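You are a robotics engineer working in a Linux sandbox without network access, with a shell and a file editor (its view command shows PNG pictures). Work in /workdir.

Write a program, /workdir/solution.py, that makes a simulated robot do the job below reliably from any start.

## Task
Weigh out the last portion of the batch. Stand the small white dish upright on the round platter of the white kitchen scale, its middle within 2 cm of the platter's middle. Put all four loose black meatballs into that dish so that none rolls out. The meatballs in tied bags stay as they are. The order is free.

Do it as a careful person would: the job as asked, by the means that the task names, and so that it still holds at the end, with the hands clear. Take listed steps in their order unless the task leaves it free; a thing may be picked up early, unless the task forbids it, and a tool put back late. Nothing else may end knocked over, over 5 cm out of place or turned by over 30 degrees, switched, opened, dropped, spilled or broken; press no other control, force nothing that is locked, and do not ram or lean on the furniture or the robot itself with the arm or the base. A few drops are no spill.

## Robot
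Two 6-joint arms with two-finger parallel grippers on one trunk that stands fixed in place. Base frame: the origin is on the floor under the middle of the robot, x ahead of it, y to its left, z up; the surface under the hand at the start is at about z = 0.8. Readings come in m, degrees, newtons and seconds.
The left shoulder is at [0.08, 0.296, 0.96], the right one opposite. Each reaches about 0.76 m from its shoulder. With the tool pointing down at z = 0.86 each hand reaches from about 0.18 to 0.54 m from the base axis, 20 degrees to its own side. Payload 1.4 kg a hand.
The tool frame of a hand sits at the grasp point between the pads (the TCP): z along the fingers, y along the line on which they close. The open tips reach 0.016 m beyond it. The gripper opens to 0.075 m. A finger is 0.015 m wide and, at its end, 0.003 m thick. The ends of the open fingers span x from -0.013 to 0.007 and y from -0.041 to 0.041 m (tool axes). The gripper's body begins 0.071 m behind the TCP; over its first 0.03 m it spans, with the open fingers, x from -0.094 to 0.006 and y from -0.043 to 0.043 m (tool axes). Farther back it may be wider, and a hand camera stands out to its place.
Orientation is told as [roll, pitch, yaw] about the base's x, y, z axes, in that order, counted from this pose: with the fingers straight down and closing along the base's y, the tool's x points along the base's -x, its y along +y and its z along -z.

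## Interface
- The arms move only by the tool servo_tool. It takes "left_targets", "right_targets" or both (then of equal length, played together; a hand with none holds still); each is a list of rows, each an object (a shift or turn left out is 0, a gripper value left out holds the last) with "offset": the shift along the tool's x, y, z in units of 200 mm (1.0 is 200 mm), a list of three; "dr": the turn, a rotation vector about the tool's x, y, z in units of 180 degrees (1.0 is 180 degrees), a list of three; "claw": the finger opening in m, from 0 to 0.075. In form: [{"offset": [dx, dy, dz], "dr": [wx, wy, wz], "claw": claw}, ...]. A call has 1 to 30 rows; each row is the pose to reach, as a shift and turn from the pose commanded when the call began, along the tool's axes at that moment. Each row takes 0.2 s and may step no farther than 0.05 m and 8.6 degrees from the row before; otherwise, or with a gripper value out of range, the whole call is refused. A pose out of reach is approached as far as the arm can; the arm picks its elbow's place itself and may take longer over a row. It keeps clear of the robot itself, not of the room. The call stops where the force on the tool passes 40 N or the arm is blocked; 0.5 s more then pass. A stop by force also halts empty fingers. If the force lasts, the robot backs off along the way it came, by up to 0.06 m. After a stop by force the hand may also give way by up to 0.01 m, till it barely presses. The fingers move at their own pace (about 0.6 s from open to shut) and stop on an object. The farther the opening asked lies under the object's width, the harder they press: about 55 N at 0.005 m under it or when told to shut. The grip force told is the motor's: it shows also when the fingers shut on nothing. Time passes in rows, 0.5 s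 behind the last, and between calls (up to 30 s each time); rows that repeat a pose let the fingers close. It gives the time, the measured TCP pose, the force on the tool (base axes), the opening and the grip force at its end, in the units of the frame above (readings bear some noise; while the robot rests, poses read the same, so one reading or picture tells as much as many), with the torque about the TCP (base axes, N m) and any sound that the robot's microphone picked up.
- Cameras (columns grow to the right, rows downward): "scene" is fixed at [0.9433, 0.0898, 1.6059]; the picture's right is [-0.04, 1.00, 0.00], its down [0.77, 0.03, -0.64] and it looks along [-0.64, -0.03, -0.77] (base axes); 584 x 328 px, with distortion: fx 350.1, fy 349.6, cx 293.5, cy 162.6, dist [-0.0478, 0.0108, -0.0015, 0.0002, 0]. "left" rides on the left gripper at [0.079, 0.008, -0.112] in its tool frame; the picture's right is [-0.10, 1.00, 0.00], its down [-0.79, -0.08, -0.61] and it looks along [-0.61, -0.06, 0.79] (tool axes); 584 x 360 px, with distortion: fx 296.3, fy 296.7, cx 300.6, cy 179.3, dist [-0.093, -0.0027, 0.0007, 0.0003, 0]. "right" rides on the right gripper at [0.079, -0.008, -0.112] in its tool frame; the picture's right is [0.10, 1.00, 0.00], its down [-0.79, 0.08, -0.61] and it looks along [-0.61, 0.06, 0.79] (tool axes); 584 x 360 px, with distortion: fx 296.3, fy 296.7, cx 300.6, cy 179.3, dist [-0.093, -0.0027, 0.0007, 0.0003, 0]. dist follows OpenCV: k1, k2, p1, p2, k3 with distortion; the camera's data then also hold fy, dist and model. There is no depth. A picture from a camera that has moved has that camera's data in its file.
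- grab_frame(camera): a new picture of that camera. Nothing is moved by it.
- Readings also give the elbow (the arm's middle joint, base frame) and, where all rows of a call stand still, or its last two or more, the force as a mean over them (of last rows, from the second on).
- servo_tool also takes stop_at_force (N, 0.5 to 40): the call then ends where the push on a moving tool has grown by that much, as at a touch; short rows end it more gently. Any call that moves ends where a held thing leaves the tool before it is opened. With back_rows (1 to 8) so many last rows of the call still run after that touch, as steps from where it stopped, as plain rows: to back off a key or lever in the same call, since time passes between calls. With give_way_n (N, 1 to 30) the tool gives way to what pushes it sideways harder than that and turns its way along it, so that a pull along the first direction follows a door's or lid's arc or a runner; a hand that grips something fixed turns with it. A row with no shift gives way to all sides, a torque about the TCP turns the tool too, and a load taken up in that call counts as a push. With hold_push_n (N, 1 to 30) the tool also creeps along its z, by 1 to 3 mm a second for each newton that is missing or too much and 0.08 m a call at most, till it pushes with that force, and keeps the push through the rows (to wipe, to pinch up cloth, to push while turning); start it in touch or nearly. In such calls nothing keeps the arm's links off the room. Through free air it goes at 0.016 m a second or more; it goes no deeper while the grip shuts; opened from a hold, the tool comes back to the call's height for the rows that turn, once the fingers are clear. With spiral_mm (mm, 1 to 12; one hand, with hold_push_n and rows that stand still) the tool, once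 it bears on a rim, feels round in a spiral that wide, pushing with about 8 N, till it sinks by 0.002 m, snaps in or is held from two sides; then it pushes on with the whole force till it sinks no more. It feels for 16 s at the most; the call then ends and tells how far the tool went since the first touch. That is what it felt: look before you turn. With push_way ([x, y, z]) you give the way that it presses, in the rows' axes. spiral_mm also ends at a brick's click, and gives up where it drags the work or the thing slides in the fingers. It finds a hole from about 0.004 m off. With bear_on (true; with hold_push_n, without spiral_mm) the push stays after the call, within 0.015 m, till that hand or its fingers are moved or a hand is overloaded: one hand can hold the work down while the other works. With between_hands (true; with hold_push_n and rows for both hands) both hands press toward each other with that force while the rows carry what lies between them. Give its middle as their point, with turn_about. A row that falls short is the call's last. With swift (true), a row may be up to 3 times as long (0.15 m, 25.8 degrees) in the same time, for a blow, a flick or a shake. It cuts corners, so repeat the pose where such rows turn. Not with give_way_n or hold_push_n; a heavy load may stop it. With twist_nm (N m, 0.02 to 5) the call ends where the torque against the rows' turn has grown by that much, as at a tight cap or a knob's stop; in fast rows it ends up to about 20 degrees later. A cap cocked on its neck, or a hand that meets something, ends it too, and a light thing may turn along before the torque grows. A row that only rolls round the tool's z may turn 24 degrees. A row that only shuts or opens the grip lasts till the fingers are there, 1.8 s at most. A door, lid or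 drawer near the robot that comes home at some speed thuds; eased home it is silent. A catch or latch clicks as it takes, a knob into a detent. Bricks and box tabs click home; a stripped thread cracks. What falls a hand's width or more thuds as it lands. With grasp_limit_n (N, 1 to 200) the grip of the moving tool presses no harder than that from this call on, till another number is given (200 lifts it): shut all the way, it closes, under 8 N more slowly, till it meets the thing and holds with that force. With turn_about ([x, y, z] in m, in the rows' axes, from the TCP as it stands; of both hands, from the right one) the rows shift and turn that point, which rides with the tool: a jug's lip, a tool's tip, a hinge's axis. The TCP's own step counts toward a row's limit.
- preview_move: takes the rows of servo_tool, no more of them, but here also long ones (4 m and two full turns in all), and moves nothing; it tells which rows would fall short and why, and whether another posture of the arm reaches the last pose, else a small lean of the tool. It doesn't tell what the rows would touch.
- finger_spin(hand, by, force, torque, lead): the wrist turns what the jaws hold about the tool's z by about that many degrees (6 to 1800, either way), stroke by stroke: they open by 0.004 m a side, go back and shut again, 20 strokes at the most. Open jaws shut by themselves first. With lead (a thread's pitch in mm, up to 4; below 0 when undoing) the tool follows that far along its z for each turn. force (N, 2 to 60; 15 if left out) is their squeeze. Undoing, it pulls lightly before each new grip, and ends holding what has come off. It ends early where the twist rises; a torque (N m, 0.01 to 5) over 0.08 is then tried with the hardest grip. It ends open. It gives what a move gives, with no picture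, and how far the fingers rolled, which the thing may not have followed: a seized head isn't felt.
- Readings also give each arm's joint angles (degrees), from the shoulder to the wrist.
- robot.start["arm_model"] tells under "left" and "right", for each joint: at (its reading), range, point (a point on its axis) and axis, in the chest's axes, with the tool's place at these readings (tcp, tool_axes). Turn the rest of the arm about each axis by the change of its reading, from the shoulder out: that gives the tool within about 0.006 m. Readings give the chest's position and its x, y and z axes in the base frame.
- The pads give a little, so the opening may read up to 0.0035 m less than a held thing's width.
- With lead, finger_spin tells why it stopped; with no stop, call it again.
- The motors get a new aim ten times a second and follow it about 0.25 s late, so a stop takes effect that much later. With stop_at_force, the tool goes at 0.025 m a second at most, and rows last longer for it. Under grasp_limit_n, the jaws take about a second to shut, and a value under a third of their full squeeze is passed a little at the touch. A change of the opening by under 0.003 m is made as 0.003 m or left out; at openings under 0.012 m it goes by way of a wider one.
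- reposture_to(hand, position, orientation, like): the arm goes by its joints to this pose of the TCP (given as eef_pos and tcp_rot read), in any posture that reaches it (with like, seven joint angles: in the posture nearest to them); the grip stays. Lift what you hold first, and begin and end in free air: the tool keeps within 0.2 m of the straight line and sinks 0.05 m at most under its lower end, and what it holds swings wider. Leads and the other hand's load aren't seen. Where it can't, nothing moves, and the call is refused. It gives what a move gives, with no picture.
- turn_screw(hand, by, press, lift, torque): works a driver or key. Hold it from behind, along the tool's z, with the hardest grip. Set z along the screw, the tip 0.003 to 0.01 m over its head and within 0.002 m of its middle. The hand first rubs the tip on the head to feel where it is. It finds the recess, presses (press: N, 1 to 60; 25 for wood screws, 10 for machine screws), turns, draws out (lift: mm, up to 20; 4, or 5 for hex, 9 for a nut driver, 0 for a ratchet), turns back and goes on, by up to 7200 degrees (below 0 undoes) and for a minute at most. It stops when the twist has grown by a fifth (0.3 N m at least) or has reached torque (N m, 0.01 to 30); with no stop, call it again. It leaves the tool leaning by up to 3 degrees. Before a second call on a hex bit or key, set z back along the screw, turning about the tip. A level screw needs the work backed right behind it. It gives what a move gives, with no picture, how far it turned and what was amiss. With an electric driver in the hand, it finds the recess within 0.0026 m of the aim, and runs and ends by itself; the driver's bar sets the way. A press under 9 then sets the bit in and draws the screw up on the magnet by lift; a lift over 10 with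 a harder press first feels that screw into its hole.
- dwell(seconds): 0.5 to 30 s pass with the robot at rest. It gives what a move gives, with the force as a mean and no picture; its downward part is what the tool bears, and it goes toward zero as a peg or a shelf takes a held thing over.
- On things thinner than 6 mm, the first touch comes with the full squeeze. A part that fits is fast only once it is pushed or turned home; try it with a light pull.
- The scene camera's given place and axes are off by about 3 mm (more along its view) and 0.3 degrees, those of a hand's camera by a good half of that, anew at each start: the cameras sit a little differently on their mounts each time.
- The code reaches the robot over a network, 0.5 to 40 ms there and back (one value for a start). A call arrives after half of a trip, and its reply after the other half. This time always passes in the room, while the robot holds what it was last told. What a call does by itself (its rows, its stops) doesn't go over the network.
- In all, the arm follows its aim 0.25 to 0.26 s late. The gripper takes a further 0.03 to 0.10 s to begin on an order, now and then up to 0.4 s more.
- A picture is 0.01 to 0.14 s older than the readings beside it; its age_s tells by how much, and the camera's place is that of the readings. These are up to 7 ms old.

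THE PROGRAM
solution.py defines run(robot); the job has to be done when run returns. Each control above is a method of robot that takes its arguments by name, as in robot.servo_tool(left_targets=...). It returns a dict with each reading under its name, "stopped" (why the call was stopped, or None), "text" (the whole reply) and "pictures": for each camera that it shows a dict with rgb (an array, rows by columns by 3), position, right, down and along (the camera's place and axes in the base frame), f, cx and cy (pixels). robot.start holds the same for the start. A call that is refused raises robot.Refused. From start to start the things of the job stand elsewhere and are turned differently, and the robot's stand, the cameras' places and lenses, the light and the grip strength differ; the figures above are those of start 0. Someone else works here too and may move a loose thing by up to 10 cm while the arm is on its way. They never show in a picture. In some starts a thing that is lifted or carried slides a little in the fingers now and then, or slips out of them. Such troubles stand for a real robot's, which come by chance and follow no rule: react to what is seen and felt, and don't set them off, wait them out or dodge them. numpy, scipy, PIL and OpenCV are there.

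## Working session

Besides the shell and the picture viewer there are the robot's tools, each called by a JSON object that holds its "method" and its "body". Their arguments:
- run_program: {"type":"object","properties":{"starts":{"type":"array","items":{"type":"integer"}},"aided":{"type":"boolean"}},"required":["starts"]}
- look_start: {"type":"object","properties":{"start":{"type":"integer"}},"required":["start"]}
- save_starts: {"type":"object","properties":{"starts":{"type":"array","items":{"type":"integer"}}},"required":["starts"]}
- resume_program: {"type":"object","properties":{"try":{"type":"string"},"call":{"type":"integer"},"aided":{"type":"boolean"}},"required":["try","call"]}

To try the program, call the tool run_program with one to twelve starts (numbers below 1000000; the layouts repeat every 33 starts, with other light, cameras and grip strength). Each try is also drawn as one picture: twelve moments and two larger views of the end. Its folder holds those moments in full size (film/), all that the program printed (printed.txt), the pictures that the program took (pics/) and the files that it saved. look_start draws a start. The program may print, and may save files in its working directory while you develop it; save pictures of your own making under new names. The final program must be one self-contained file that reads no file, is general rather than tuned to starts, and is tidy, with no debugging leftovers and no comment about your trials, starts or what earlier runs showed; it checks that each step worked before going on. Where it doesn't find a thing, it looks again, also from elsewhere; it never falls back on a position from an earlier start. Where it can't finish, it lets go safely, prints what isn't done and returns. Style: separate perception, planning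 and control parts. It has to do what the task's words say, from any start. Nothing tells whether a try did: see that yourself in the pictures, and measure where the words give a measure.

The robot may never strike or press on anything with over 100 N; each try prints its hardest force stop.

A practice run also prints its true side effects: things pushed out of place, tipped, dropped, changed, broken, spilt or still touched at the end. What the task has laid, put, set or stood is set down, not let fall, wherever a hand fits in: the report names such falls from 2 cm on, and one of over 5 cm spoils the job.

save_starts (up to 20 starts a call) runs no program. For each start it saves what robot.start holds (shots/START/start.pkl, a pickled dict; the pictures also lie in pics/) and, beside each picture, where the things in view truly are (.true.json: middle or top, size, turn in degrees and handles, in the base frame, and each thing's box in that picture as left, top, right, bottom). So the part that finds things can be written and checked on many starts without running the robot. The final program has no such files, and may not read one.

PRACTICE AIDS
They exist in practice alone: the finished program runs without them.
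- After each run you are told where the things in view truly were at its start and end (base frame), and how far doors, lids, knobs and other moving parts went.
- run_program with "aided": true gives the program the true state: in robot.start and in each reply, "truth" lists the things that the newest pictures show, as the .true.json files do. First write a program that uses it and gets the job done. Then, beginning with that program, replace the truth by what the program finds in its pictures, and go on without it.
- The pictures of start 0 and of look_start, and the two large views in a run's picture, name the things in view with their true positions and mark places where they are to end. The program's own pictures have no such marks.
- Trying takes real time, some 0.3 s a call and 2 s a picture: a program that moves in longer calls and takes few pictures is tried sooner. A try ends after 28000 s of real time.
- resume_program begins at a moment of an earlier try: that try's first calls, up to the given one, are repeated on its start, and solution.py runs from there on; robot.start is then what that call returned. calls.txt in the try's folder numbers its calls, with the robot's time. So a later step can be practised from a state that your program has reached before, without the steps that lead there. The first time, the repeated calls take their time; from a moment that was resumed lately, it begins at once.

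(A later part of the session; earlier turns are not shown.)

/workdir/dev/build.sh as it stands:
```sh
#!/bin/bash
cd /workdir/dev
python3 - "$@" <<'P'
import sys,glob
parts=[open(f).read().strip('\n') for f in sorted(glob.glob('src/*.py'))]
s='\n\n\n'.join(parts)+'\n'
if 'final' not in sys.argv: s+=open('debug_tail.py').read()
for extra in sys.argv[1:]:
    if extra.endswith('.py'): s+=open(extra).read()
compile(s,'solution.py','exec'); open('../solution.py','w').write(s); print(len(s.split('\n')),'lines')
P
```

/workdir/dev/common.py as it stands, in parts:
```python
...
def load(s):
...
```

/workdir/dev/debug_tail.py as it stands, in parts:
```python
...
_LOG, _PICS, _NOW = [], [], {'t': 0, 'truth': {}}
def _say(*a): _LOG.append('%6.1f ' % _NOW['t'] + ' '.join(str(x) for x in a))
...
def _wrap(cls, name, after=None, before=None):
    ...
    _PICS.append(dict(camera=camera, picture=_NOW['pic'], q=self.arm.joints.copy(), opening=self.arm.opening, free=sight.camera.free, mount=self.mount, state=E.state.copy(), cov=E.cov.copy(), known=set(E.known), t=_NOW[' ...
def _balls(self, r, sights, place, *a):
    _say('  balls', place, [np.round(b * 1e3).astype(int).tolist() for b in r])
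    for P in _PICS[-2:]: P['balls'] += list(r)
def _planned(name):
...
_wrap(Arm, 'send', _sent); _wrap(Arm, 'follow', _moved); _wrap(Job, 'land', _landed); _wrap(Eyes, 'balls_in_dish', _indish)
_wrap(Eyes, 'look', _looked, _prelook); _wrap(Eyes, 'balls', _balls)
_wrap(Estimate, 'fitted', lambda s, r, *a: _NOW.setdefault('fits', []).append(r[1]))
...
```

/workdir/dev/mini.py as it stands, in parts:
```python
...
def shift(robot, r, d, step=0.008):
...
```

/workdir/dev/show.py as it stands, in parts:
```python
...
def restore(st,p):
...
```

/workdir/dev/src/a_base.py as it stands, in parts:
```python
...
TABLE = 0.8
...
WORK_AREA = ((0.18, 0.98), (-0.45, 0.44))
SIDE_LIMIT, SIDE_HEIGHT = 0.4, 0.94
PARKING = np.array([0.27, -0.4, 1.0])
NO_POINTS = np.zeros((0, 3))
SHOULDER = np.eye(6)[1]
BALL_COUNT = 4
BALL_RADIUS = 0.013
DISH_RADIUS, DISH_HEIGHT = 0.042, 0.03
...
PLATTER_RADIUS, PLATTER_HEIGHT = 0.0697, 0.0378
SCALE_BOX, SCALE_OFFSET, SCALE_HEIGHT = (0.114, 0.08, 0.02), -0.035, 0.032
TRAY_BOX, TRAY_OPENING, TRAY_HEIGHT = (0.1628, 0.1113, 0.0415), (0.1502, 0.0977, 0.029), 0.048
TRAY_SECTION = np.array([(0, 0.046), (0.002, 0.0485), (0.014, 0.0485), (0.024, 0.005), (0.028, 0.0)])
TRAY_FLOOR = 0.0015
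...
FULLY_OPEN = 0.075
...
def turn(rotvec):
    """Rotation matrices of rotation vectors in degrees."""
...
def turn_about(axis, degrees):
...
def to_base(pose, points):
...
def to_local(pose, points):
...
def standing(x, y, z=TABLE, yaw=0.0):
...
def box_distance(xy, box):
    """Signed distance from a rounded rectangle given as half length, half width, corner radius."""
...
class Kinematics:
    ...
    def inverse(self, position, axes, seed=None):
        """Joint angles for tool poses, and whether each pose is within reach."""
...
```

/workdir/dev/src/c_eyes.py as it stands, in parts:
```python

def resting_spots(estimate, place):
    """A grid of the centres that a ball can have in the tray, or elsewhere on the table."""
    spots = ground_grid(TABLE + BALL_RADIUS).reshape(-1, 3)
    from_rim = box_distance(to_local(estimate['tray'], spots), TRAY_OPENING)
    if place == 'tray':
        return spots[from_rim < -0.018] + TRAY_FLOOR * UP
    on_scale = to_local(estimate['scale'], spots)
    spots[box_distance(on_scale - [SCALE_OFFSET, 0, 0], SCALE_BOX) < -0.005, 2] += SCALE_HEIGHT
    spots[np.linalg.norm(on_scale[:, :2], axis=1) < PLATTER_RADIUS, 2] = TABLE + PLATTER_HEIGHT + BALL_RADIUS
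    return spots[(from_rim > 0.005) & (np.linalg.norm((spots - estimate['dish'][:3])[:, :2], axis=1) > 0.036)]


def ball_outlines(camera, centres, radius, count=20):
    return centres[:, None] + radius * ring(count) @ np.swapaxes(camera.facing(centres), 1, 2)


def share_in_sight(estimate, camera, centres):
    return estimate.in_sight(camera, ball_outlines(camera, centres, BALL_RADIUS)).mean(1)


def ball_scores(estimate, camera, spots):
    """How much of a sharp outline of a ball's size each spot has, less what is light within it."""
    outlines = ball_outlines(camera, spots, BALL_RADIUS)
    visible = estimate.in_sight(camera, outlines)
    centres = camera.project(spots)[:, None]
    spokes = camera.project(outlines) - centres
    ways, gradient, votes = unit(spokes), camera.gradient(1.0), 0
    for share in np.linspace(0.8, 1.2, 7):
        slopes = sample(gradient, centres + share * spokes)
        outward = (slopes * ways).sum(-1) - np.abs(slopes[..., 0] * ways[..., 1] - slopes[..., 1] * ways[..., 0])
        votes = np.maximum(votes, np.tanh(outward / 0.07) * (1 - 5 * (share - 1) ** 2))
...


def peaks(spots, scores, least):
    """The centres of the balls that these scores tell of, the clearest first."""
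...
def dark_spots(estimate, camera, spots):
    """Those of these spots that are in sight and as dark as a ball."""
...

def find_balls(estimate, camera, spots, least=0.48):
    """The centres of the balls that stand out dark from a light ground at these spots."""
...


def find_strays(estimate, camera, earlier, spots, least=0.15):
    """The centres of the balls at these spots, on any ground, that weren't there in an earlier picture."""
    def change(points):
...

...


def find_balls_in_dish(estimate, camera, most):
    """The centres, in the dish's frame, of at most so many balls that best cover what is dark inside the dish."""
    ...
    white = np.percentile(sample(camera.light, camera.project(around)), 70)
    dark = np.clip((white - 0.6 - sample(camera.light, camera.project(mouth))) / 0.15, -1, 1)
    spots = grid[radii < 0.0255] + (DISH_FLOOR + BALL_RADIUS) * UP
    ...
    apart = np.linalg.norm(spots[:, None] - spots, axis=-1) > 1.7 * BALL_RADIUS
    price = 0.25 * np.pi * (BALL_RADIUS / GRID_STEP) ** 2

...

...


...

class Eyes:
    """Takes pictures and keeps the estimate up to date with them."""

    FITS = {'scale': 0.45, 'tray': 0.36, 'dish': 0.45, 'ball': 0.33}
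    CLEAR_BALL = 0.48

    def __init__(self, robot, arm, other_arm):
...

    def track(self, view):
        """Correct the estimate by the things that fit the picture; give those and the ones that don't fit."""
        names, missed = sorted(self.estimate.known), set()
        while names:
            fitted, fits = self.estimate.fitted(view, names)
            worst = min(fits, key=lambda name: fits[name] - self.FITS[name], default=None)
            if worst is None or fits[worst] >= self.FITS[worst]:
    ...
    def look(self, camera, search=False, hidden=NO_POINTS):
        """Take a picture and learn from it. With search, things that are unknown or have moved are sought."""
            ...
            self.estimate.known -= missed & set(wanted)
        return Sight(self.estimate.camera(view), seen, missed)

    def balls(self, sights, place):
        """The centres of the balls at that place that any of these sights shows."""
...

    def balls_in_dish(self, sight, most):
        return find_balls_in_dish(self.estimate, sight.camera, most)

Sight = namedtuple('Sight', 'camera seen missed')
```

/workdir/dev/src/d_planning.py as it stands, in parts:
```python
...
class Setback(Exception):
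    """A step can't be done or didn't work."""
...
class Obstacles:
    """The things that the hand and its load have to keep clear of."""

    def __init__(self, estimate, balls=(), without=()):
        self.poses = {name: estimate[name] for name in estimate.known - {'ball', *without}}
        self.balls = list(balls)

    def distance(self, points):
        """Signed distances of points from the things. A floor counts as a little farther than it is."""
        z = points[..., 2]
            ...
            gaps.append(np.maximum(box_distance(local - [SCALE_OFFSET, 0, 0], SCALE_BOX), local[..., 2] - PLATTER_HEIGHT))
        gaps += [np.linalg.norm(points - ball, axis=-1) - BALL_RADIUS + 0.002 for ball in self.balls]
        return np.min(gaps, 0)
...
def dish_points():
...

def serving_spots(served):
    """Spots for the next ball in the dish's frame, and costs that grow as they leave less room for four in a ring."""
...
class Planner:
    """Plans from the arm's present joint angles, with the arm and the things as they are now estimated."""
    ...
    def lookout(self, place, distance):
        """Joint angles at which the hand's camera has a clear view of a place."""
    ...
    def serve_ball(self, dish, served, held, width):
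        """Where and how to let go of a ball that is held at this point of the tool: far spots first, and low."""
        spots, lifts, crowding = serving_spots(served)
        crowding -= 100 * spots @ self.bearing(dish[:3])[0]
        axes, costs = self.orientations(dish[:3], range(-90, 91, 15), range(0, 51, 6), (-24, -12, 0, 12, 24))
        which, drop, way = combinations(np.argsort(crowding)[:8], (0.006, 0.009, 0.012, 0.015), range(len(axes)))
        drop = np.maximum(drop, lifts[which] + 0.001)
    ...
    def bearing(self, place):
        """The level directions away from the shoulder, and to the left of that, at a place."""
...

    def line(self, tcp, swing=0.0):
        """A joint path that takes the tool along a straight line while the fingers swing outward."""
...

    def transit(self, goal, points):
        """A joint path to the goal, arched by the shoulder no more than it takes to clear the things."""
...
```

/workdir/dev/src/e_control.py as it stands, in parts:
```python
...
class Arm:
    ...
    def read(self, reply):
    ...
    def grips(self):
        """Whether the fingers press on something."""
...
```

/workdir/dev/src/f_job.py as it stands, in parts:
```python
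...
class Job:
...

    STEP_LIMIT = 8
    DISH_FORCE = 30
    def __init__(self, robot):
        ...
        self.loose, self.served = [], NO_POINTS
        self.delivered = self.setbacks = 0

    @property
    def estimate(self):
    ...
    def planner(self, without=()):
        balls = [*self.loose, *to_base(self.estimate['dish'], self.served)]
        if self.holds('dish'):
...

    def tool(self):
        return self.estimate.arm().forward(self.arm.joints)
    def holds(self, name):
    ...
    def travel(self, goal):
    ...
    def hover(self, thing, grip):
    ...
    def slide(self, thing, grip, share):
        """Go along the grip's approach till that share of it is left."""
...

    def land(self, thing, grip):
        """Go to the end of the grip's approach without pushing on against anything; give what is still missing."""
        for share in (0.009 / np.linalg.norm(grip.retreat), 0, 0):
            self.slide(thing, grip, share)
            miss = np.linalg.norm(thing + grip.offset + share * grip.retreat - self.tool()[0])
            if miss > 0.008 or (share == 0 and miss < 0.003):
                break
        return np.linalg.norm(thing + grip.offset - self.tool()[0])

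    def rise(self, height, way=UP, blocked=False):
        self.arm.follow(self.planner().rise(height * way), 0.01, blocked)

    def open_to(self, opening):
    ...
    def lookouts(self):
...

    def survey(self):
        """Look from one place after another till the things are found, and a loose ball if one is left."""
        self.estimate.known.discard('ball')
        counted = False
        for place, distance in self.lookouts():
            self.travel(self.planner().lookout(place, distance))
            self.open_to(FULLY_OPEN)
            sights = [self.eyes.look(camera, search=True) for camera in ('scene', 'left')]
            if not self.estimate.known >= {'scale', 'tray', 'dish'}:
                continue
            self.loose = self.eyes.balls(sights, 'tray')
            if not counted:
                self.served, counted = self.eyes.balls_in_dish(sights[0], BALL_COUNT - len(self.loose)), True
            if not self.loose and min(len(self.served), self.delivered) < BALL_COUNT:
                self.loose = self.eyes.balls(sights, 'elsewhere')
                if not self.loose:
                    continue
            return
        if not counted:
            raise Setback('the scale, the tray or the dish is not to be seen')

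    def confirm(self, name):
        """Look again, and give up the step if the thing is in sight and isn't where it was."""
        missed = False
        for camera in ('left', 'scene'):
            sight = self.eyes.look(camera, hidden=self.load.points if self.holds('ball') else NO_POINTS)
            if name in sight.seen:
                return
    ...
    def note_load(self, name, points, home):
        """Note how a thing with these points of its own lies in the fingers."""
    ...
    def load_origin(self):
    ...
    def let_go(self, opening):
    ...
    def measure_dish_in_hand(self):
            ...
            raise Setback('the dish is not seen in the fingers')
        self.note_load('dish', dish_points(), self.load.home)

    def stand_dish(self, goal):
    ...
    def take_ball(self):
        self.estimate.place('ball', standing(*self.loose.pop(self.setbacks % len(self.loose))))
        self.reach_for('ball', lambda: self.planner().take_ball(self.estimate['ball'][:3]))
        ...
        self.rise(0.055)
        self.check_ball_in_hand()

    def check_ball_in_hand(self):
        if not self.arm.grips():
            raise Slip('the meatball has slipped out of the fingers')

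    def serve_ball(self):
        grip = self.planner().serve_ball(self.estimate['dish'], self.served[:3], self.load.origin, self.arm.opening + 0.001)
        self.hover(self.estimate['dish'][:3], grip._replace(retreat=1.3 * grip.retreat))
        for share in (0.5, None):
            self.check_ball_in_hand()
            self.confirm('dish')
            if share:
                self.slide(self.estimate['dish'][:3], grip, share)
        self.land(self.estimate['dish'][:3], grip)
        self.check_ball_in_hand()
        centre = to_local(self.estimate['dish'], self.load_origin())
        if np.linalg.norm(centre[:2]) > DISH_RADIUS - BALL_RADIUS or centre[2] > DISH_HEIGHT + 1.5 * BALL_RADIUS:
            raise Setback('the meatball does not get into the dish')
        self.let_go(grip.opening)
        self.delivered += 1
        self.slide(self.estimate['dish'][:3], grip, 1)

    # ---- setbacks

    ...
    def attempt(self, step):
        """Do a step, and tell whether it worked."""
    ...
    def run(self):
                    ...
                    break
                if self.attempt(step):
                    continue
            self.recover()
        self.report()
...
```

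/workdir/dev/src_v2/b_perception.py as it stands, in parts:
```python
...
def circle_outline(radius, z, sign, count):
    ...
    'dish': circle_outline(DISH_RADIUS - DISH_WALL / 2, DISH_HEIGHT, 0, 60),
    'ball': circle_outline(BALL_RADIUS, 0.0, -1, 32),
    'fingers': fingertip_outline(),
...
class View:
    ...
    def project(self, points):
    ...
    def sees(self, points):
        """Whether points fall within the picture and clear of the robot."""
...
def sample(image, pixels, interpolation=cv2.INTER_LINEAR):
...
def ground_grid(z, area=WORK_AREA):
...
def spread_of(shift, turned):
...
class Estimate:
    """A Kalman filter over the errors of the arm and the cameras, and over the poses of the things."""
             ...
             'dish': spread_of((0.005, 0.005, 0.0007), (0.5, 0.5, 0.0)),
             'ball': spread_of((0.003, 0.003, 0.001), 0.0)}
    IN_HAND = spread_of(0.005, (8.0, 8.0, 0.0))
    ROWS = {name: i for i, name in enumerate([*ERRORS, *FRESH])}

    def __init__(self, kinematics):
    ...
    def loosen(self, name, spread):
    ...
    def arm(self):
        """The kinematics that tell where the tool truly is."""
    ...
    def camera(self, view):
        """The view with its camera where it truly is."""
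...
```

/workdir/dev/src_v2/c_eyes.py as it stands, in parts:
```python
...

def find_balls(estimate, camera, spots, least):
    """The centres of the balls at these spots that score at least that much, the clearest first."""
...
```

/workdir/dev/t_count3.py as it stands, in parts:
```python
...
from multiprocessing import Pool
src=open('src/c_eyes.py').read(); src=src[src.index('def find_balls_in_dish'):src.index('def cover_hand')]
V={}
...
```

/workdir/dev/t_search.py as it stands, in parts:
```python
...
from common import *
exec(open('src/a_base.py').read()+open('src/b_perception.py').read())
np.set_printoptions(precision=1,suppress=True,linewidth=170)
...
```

```bash
cd /workdir/dev && python3 - <<'E'
def edit(p, pairs):
    s=open(p).read()
    for a,b in pairs:
        if isinstance(a,tuple):
            i=s.index(a[0]); j=s.index(a[1],i); s=s[:i]+b+s[j:]
        else:
            assert s.count(a)==1,(p,a,s.count(a)); s=s.replace(a,b)
    open(p,'w').write(s)

edit('src/b_perception.py',[
("circle_outline(BALL_RADIUS, 0.0, -1, 32)","circle_outline(BALL_RADIUS, 0.0, 0, 32)"),
("'ball': spread_of((0.003, 0.003, 0.001), 0.0)}","'ball': spread_of((0.005, 0.005, 0.001), 0.0)}"),
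("    IN_HAND = spread_of(0.005, (8.0, 8.0, 0.0))\n","    IN_HAND = spread_of(0.005, (8.0, 8.0, 0.0))\n    JOLT = spread_of(0.006, 2.0)\n"),
])

edit('src/c_eyes.py',[
(("def resting_spots","def ball_outlines"),'''def level_distance(points, place):
    return np.linalg.norm((points - place[:3])[..., :2], axis=-1)


def tray_spots(estimate):
    """A grid of the centres that a ball can have in the tray."""
    spots = ground_grid(TABLE + TRAY_FLOOR + BALL_RADIUS).reshape(-1, 3)
    return spots[box_distance(to_local(estimate['tray'], spots), TRAY_OPENING) < -0.018]


def stray_spots(estimate):
    """A grid of the centres that a ball can have on the table or the scale, within reach and off the keys."""
    spots = ground_grid(TABLE + BALL_RADIUS).reshape(-1, 3)
    spots = spots[(level_distance(spots, estimate.kinematics.points[0]) < REACH)
                  & (level_distance(spots, estimate['dish']) > DISH_RADIUS - 0.006)
                  & (box_distance(to_local(estimate['tray'], spots), TRAY_OPENING) > 0.005)]
    on_scale = to_local(estimate['scale'], spots)
    spots[box_distance(on_scale - [SCALE_OFFSET, 0, 0], SCALE_BOX) < -0.005, 2] += SCALE_HEIGHT
    spots[level_distance(spots, estimate['scale']) < PLATTER_RADIUS, 2] = TABLE + PLATTER_HEIGHT + BALL_RADIUS
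    return spots[box_distance(on_scale - [KEYS_OFFSET, 0, 0], KEYS_BOX) > 0]


'''),
(("def share_in_sight","def ball_scores"),''),
("def find_balls(estimate, camera, spots, least=0.48):","def find_balls(estimate, camera, spots, least):"),
(("def find_strays","def find_balls_in_dish"),'''def find_new_balls(estimate, camera, earlier, spots, least):
    """The centres of the balls at these spots, on any ground, that weren't there in the camera's earlier picture."""
    def change(points):
        return sample(camera.light, camera.project(points)) - sample(earlier.light, earlier.project(points))

    spots = dark_spots(estimate, camera, spots[(np.abs(change(spots)) > least) & earlier.sees(spots)])
    inside = change(np.hstack([ball_outlines(camera, spots, share * BALL_RADIUS, 8) for share in (0.3, 0.65)]))
    around = change(ball_outlines(camera, spots, 1.4 * BALL_RADIUS))
    sign = np.sign(inside.mean(1, keepdims=True))
    scores = np.percentile(sign * inside, 25, axis=1) - np.maximum(np.percentile(sign * around, 80, axis=1), 0)
    return peaks(spots, scores, least)


def without_doubles(balls):
    kept = []
    for ball in balls:
        if all(np.linalg.norm(ball - other) > 1.5 * BALL_RADIUS for other in kept):
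            kept.append(ball)
    return kept


'''),
("white - 0.6 -","white - 0.68 -"),
("price = 0.25 *","price = 0.33 *"),
("class Eyes:",'''# A picture's placed camera, the things that fit the picture, those that should but don't, and the dish's pose then.
Sight = namedtuple('Sight', 'camera seen missed dish')


class Eyes:'''),
("\n\nSight = namedtuple('Sight', 'camera seen missed')\n",""),
("""'ball': 0.33}
    CLEAR_BALL = 0.48
""","""'ball': 0.48}
    GOOD_FIT = 0.6
    BALL_IN_TRAY, BALL_ELSEWHERE, NEW_BALL = 0.48, 0.85, 0.15
"""),
('''    def track(self, view):
''','''    def fit(self, view, names):
        """The estimate after a picture, and how well the things fit. Where they fit badly, the arm may have jolted."""
        fitted, fits = self.estimate.fitted(view, names)
        if view.joints is not None and min(fits.values(), default=1) < self.GOOD_FIT:
            jolted = copy.deepcopy(self.estimate)
            jolted.loosen('arm', Estimate.JOLT)
            refitted, refits = jolted.fitted(view, names)
            if sum(refits.get(name, 0) - fits[name] for name in fits) > 0.15:
                return refitted, refits
        return fitted, fits

    def track(self, view):
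'''),
("            fitted, fits = self.estimate.fitted(view, names)\n            worst","            fitted, fits = self.fit(view, names)\n            worst"),
("return Sight(self.estimate.camera(view), seen, missed)","return Sight(self.estimate.camera(view), seen, missed, self.estimate['dish'])"),
(("    def balls(self, sights, place):","    def balls_in_dish"),'''    def balls_in_tray(self, sight):
        return find_balls(self.estimate, sight.camera, tray_spots(self.estimate), self.BALL_IN_TRAY)

    def strays(self, scene, hand, earlier):
        """Balls outside the tray and the dish: new ones since an earlier sight of the scene, or else plain ones."""
        spots = stray_spots(self.estimate)
        if earlier:
            shade = 2 * DISH_RADIUS if level_distance(scene.dish[:3], earlier.dish) > 0.008 else 0.0
            found = find_new_balls(self.estimate, scene.camera, earlier.camera,
                                   spots[level_distance(spots, scene.dish) > shade], self.NEW_BALL)
            if found:
                return found
        return find_balls(self.estimate, hand.camera, spots, self.BALL_ELSEWHERE)

'''),
])

edit('src/a_base.py',[
("SIDE_LIMIT, SIDE_HEIGHT = 0.4, 0.94\n","SIDE_LIMIT, SIDE_HEIGHT = 0.4, 0.94\nREACH = 0.7\n"),
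("TRAY_BOX, TRAY_OPENING,","KEYS_BOX, KEYS_OFFSET = (0.028, 0.095, 0.01), -0.116\nTRAY_BOX, TRAY_OPENING,"),
])

edit('src/d_planning.py',[
('''    def __init__(self, estimate, balls=(), without=()):
        self.poses = {name: estimate[name] for name in estimate.known - {'ball', *without}}
        self.balls = list(balls)
''','''    def __init__(self, estimate, loose=(), served=(), without=()):
        self.poses = {name: estimate[name] for name in estimate.known - {'ball', *without}}
        self.balls = [(ball, BALL_RADIUS - 0.002) for ball in loose] + [(ball, BALL_RADIUS) for ball in served]
'''),
("A floor counts as a little farther than it is.","The table and the loose balls count as a little farther."),
("[np.linalg.norm(points - ball, axis=-1) - BALL_RADIUS + 0.002 for ball in self.balls]","[np.linalg.norm(points - ball, axis=-1) - radius for ball, radius in self.balls]"),
('''this point of the tool: far spots first, and low."""
        spots, lifts, crowding = serving_spots(served)
        crowding -= 100 * spots @ self.bearing(dish[:3])[0]
''','''this point of the tool: low, and going round the dish."""
        spots, lifts, crowding = serving_spots(served)
        crowding -= 100 * spots @ turn_about(2, 45 - 90 * len(served)) @ self.bearing(dish[:3])[0]
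'''),
("(0.006, 0.009, 0.012, 0.015), range(len(axes)))","np.linspace(0.006, 0.018, 5), range(len(axes)))"),
(("    def line(self, tcp, swing=0.0):","    def transit"),'''    def line(self, tcp, most_swing=8):
        """A joint path along a straight line, on which the fingers swing outward as far as the reach calls for."""
        shares = np.linspace(0, 1, 7)[1:, None]
        tcps, sideways = self.tcp + shares * (tcp - self.tcp), self.bearing(self.tcp)[1]
        for swing in range(0, most_swing + 1, 2):
            q, reached = self.kinematics.inverse(tcps, turn(-swing * shares * sideways) @ self.axes)
            if reached.all():
                return q
        raise Setback('a pose is out of reach')

    def rise(self, shift):
        """A joint path upward: a straight one, or else by the shoulder alone."""
        try:
            return self.line(self.tcp + shift, 28)
        except Setback:
            return np.array([self.joints - shift[2] / 0.008 * SHOULDER])

'''),
])

edit('src/f_job.py',[
("STEP_LIMIT = 8","STEP_LIMIT = 12"),
("        self.delivered = self.setbacks = 0\n","        self.tidy_scene = None\n        self.delivered = self.setbacks = 0\n"),
(("        balls = [*self.loose, *to_base","    def tool(self)"),'''        served = to_base(self.estimate['dish'], self.served)
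        if self.holds('dish'):
            served, without = NO_POINTS, ['dish']
        return Planner(self.estimate.arm(), self.arm.joints, Obstacles(self.estimate, self.loose, served, without))

'''),
(("    def land(self, thing, grip):","    def rise(self, height"),'''    def land(self, thing, grip):
        """Go to the end of the grip's approach in short steps, as long as they gain ground; give what is still missing."""
        left, miss = 0.009, np.inf
        for _ in range(5):
            self.slide(thing, grip, left / np.linalg.norm(grip.retreat))
            before, miss = miss, np.linalg.norm(thing + grip.offset - self.tool()[0])
            if miss < 0.003 or miss > before - 0.001:
                break
            left = max(miss - 0.013, 0.0)
        return miss

'''),
(("    def survey(self):","    def confirm(self"),'''    def survey(self):
        """Look from one place after another till the things are found and every ball is accounted for."""
        self.estimate.known.discard('ball')
        in_tray, counted = [], False
        for place, distance in self.lookouts():
            self.travel(self.planner().lookout(place, distance))
            self.open_to(FULLY_OPEN)
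            scene, hand = (self.eyes.look(camera, search=True) for camera in ('scene', 'left'))
            if not self.estimate.known >= {'scale', 'tray', 'dish'}:
                continue
            in_tray = without_doubles(in_tray + self.eyes.balls_in_tray(scene) + self.eyes.balls_in_tray(hand))
            self.loose = from_right_to_left(in_tray)
            if not counted:
                self.served, counted = self.eyes.balls_in_dish(scene, BALL_COUNT - len(in_tray)), True
            missing = BALL_COUNT - len(in_tray) - min(len(self.served), self.delivered)
            if missing <= 0:
                self.tidy_scene = scene
                return
            strays = self.eyes.strays(scene, hand, self.tidy_scene)
            if strays:
                self.loose = strays[:missing] + self.loose
                return
        if not counted:
            raise Setback('the scale, the tray or the dish is not to be seen')
        self.delivered = len(self.served)

'''),
("self.loose.pop(self.setbacks % len(self.loose))","self.loose.pop(self.setbacks // 2 % len(self.loose))"),
(("        self.check_ball_in_hand()\n\n    def check_ball_in_hand","    # ---- setbacks"),'''        if not self.arm.grips():
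            self.let_go(self.arm.opening + 0.012)
            raise Setback('the meatball has not come up with the fingers')

    def serve_ball(self):
        grip = self.planner().serve_ball(self.estimate['dish'], self.served[:3], self.load.origin, self.arm.opening + 0.001)
        self.hover(self.estimate['dish'][:3], grip._replace(retreat=1.3 * grip.retreat))
        self.confirm('dish')
        self.slide(self.estimate['dish'][:3], grip, 0.5)
        self.confirm('dish')
        self.land(self.estimate['dish'][:3], grip)
        centre = to_local(self.estimate['dish'], self.load_origin())
        if np.linalg.norm(centre[:2]) > DISH_RADIUS - BALL_RADIUS or centre[2] > DISH_HEIGHT + 1.5 * BALL_RADIUS:
            raise Setback('the meatball does not get into the dish')
        self.delivered += int(self.arm.grips())
        self.let_go(grip.opening)
        self.slide(self.estimate['dish'][:3], grip, 1)

'''),
("                if self.attempt(step):\n                    continue","                if self.attempt(step):\n                    self.setbacks = 0\n                    continue"),
])
edit('src/d_planning.py',[
("def serving_spots(served):",'''def from_right_to_left(balls):
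    return sorted(balls, key=lambda ball: np.arctan2(ball[1], ball[0]))


def serving_spots(served):'''),
])
edit('debug_tail.py',[
("""def _balls(self, r, sights, place, *a):
    _say('  balls', place, [np.round(b * 1e3).astype(int).tolist() for b in r])
    for P in _PICS[-2:]: P['balls'] += list(r)""","""def _balls(self, r, *a):
    _say('  balls', 'strays' if len(a) > 1 else 'tray', [np.round(b * 1e3).astype(int).tolist() for b in r])
    for P in _PICS[-2:]:
        if len(a) > 1 or P['free'] is a[0].camera.free: P['balls'] += list(r)"""),
("_wrap(Eyes, 'balls', _balls)","_wrap(Eyes, 'balls_in_tray', _balls); _wrap(Eyes, 'strays', _balls)"),
])
E
./build.sh && grep -h -A3 "== stand_dish" ../runs/0{45,52,57,70,90}_*/dbg.txt | grep LOOK | grep -o "s0\.[0-9]*\|s1\.00\|MISSED.*" | tr '\n' ' '; grep -h -A3 "== stand_dish" ../runs/0{45,52,57,70,90}_*/dbg.txt | grep -c LOOK
```

```text
1522 lines
s0.78 s0.78 s0.74 s0.69 s0.73 s0.78 s0.73 s0.77 s0.76 s0.83 s0.72 s0.84 s0.80 s0.91 s0.79 s0.89 s0.69 s0.76 s0.89 s0.75 s0.81 s0.77 s0.86 s0.71 30
```

```bash
cd /workdir/dev && python3 - <<'E'
p='src/f_job.py'; s=open(p).read()
a="        self.note_load('dish', dish_points(), self.load.home)\n"
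s=s.replace(a,a+"        if 'scale' in sight.missed:\n            self.confirm('scale')\n"); open(p,'w').write(s)
E
cat > t_edge.py <<'E'
from show import *
st,P=read('045_start16'); E,v=restore(st,P[22]); cam=E.camera(v); E0,v0=restore(st,P[18]); c0=E0.camera(v0)
print(find_new_balls(E,cam,c0,stray_spots(E),.15), find_new_balls(E,cam,cam,stray_spots(E),.15), find_balls(E,cam,tray_spots(E),.48))
cam.free=cam.free*0
print(find_new_balls(E,cam,c0,stray_spots(E),.15), find_balls(E,cam,tray_spots(E),.48), find_balls_in_dish(E,cam,4), E.fitted(cam,['dish'])[1])
E,v=restore(st,P[23]); E.place('ball',standing(.511,.056,.813)); F,f=E.fitted(v,sorted(E.known)); print(f,F['ball'])
E
python3 t_edge.py && ./build.sh
```

```text
[array([0.5112598 , 0.05628155, 0.813     ])] [] [array([0.53891146, 0.22679166, 0.8145    ])]
[] [] [] {}
{'ball': np.float64(0.8427660023824131), 'scale': np.float64(0.8457246301192909), 'tray': np.float64(0.9044404943890103)} [0.51830235 0.05101688 0.81332003 0.         0.         0.        ]
1524 lines
```

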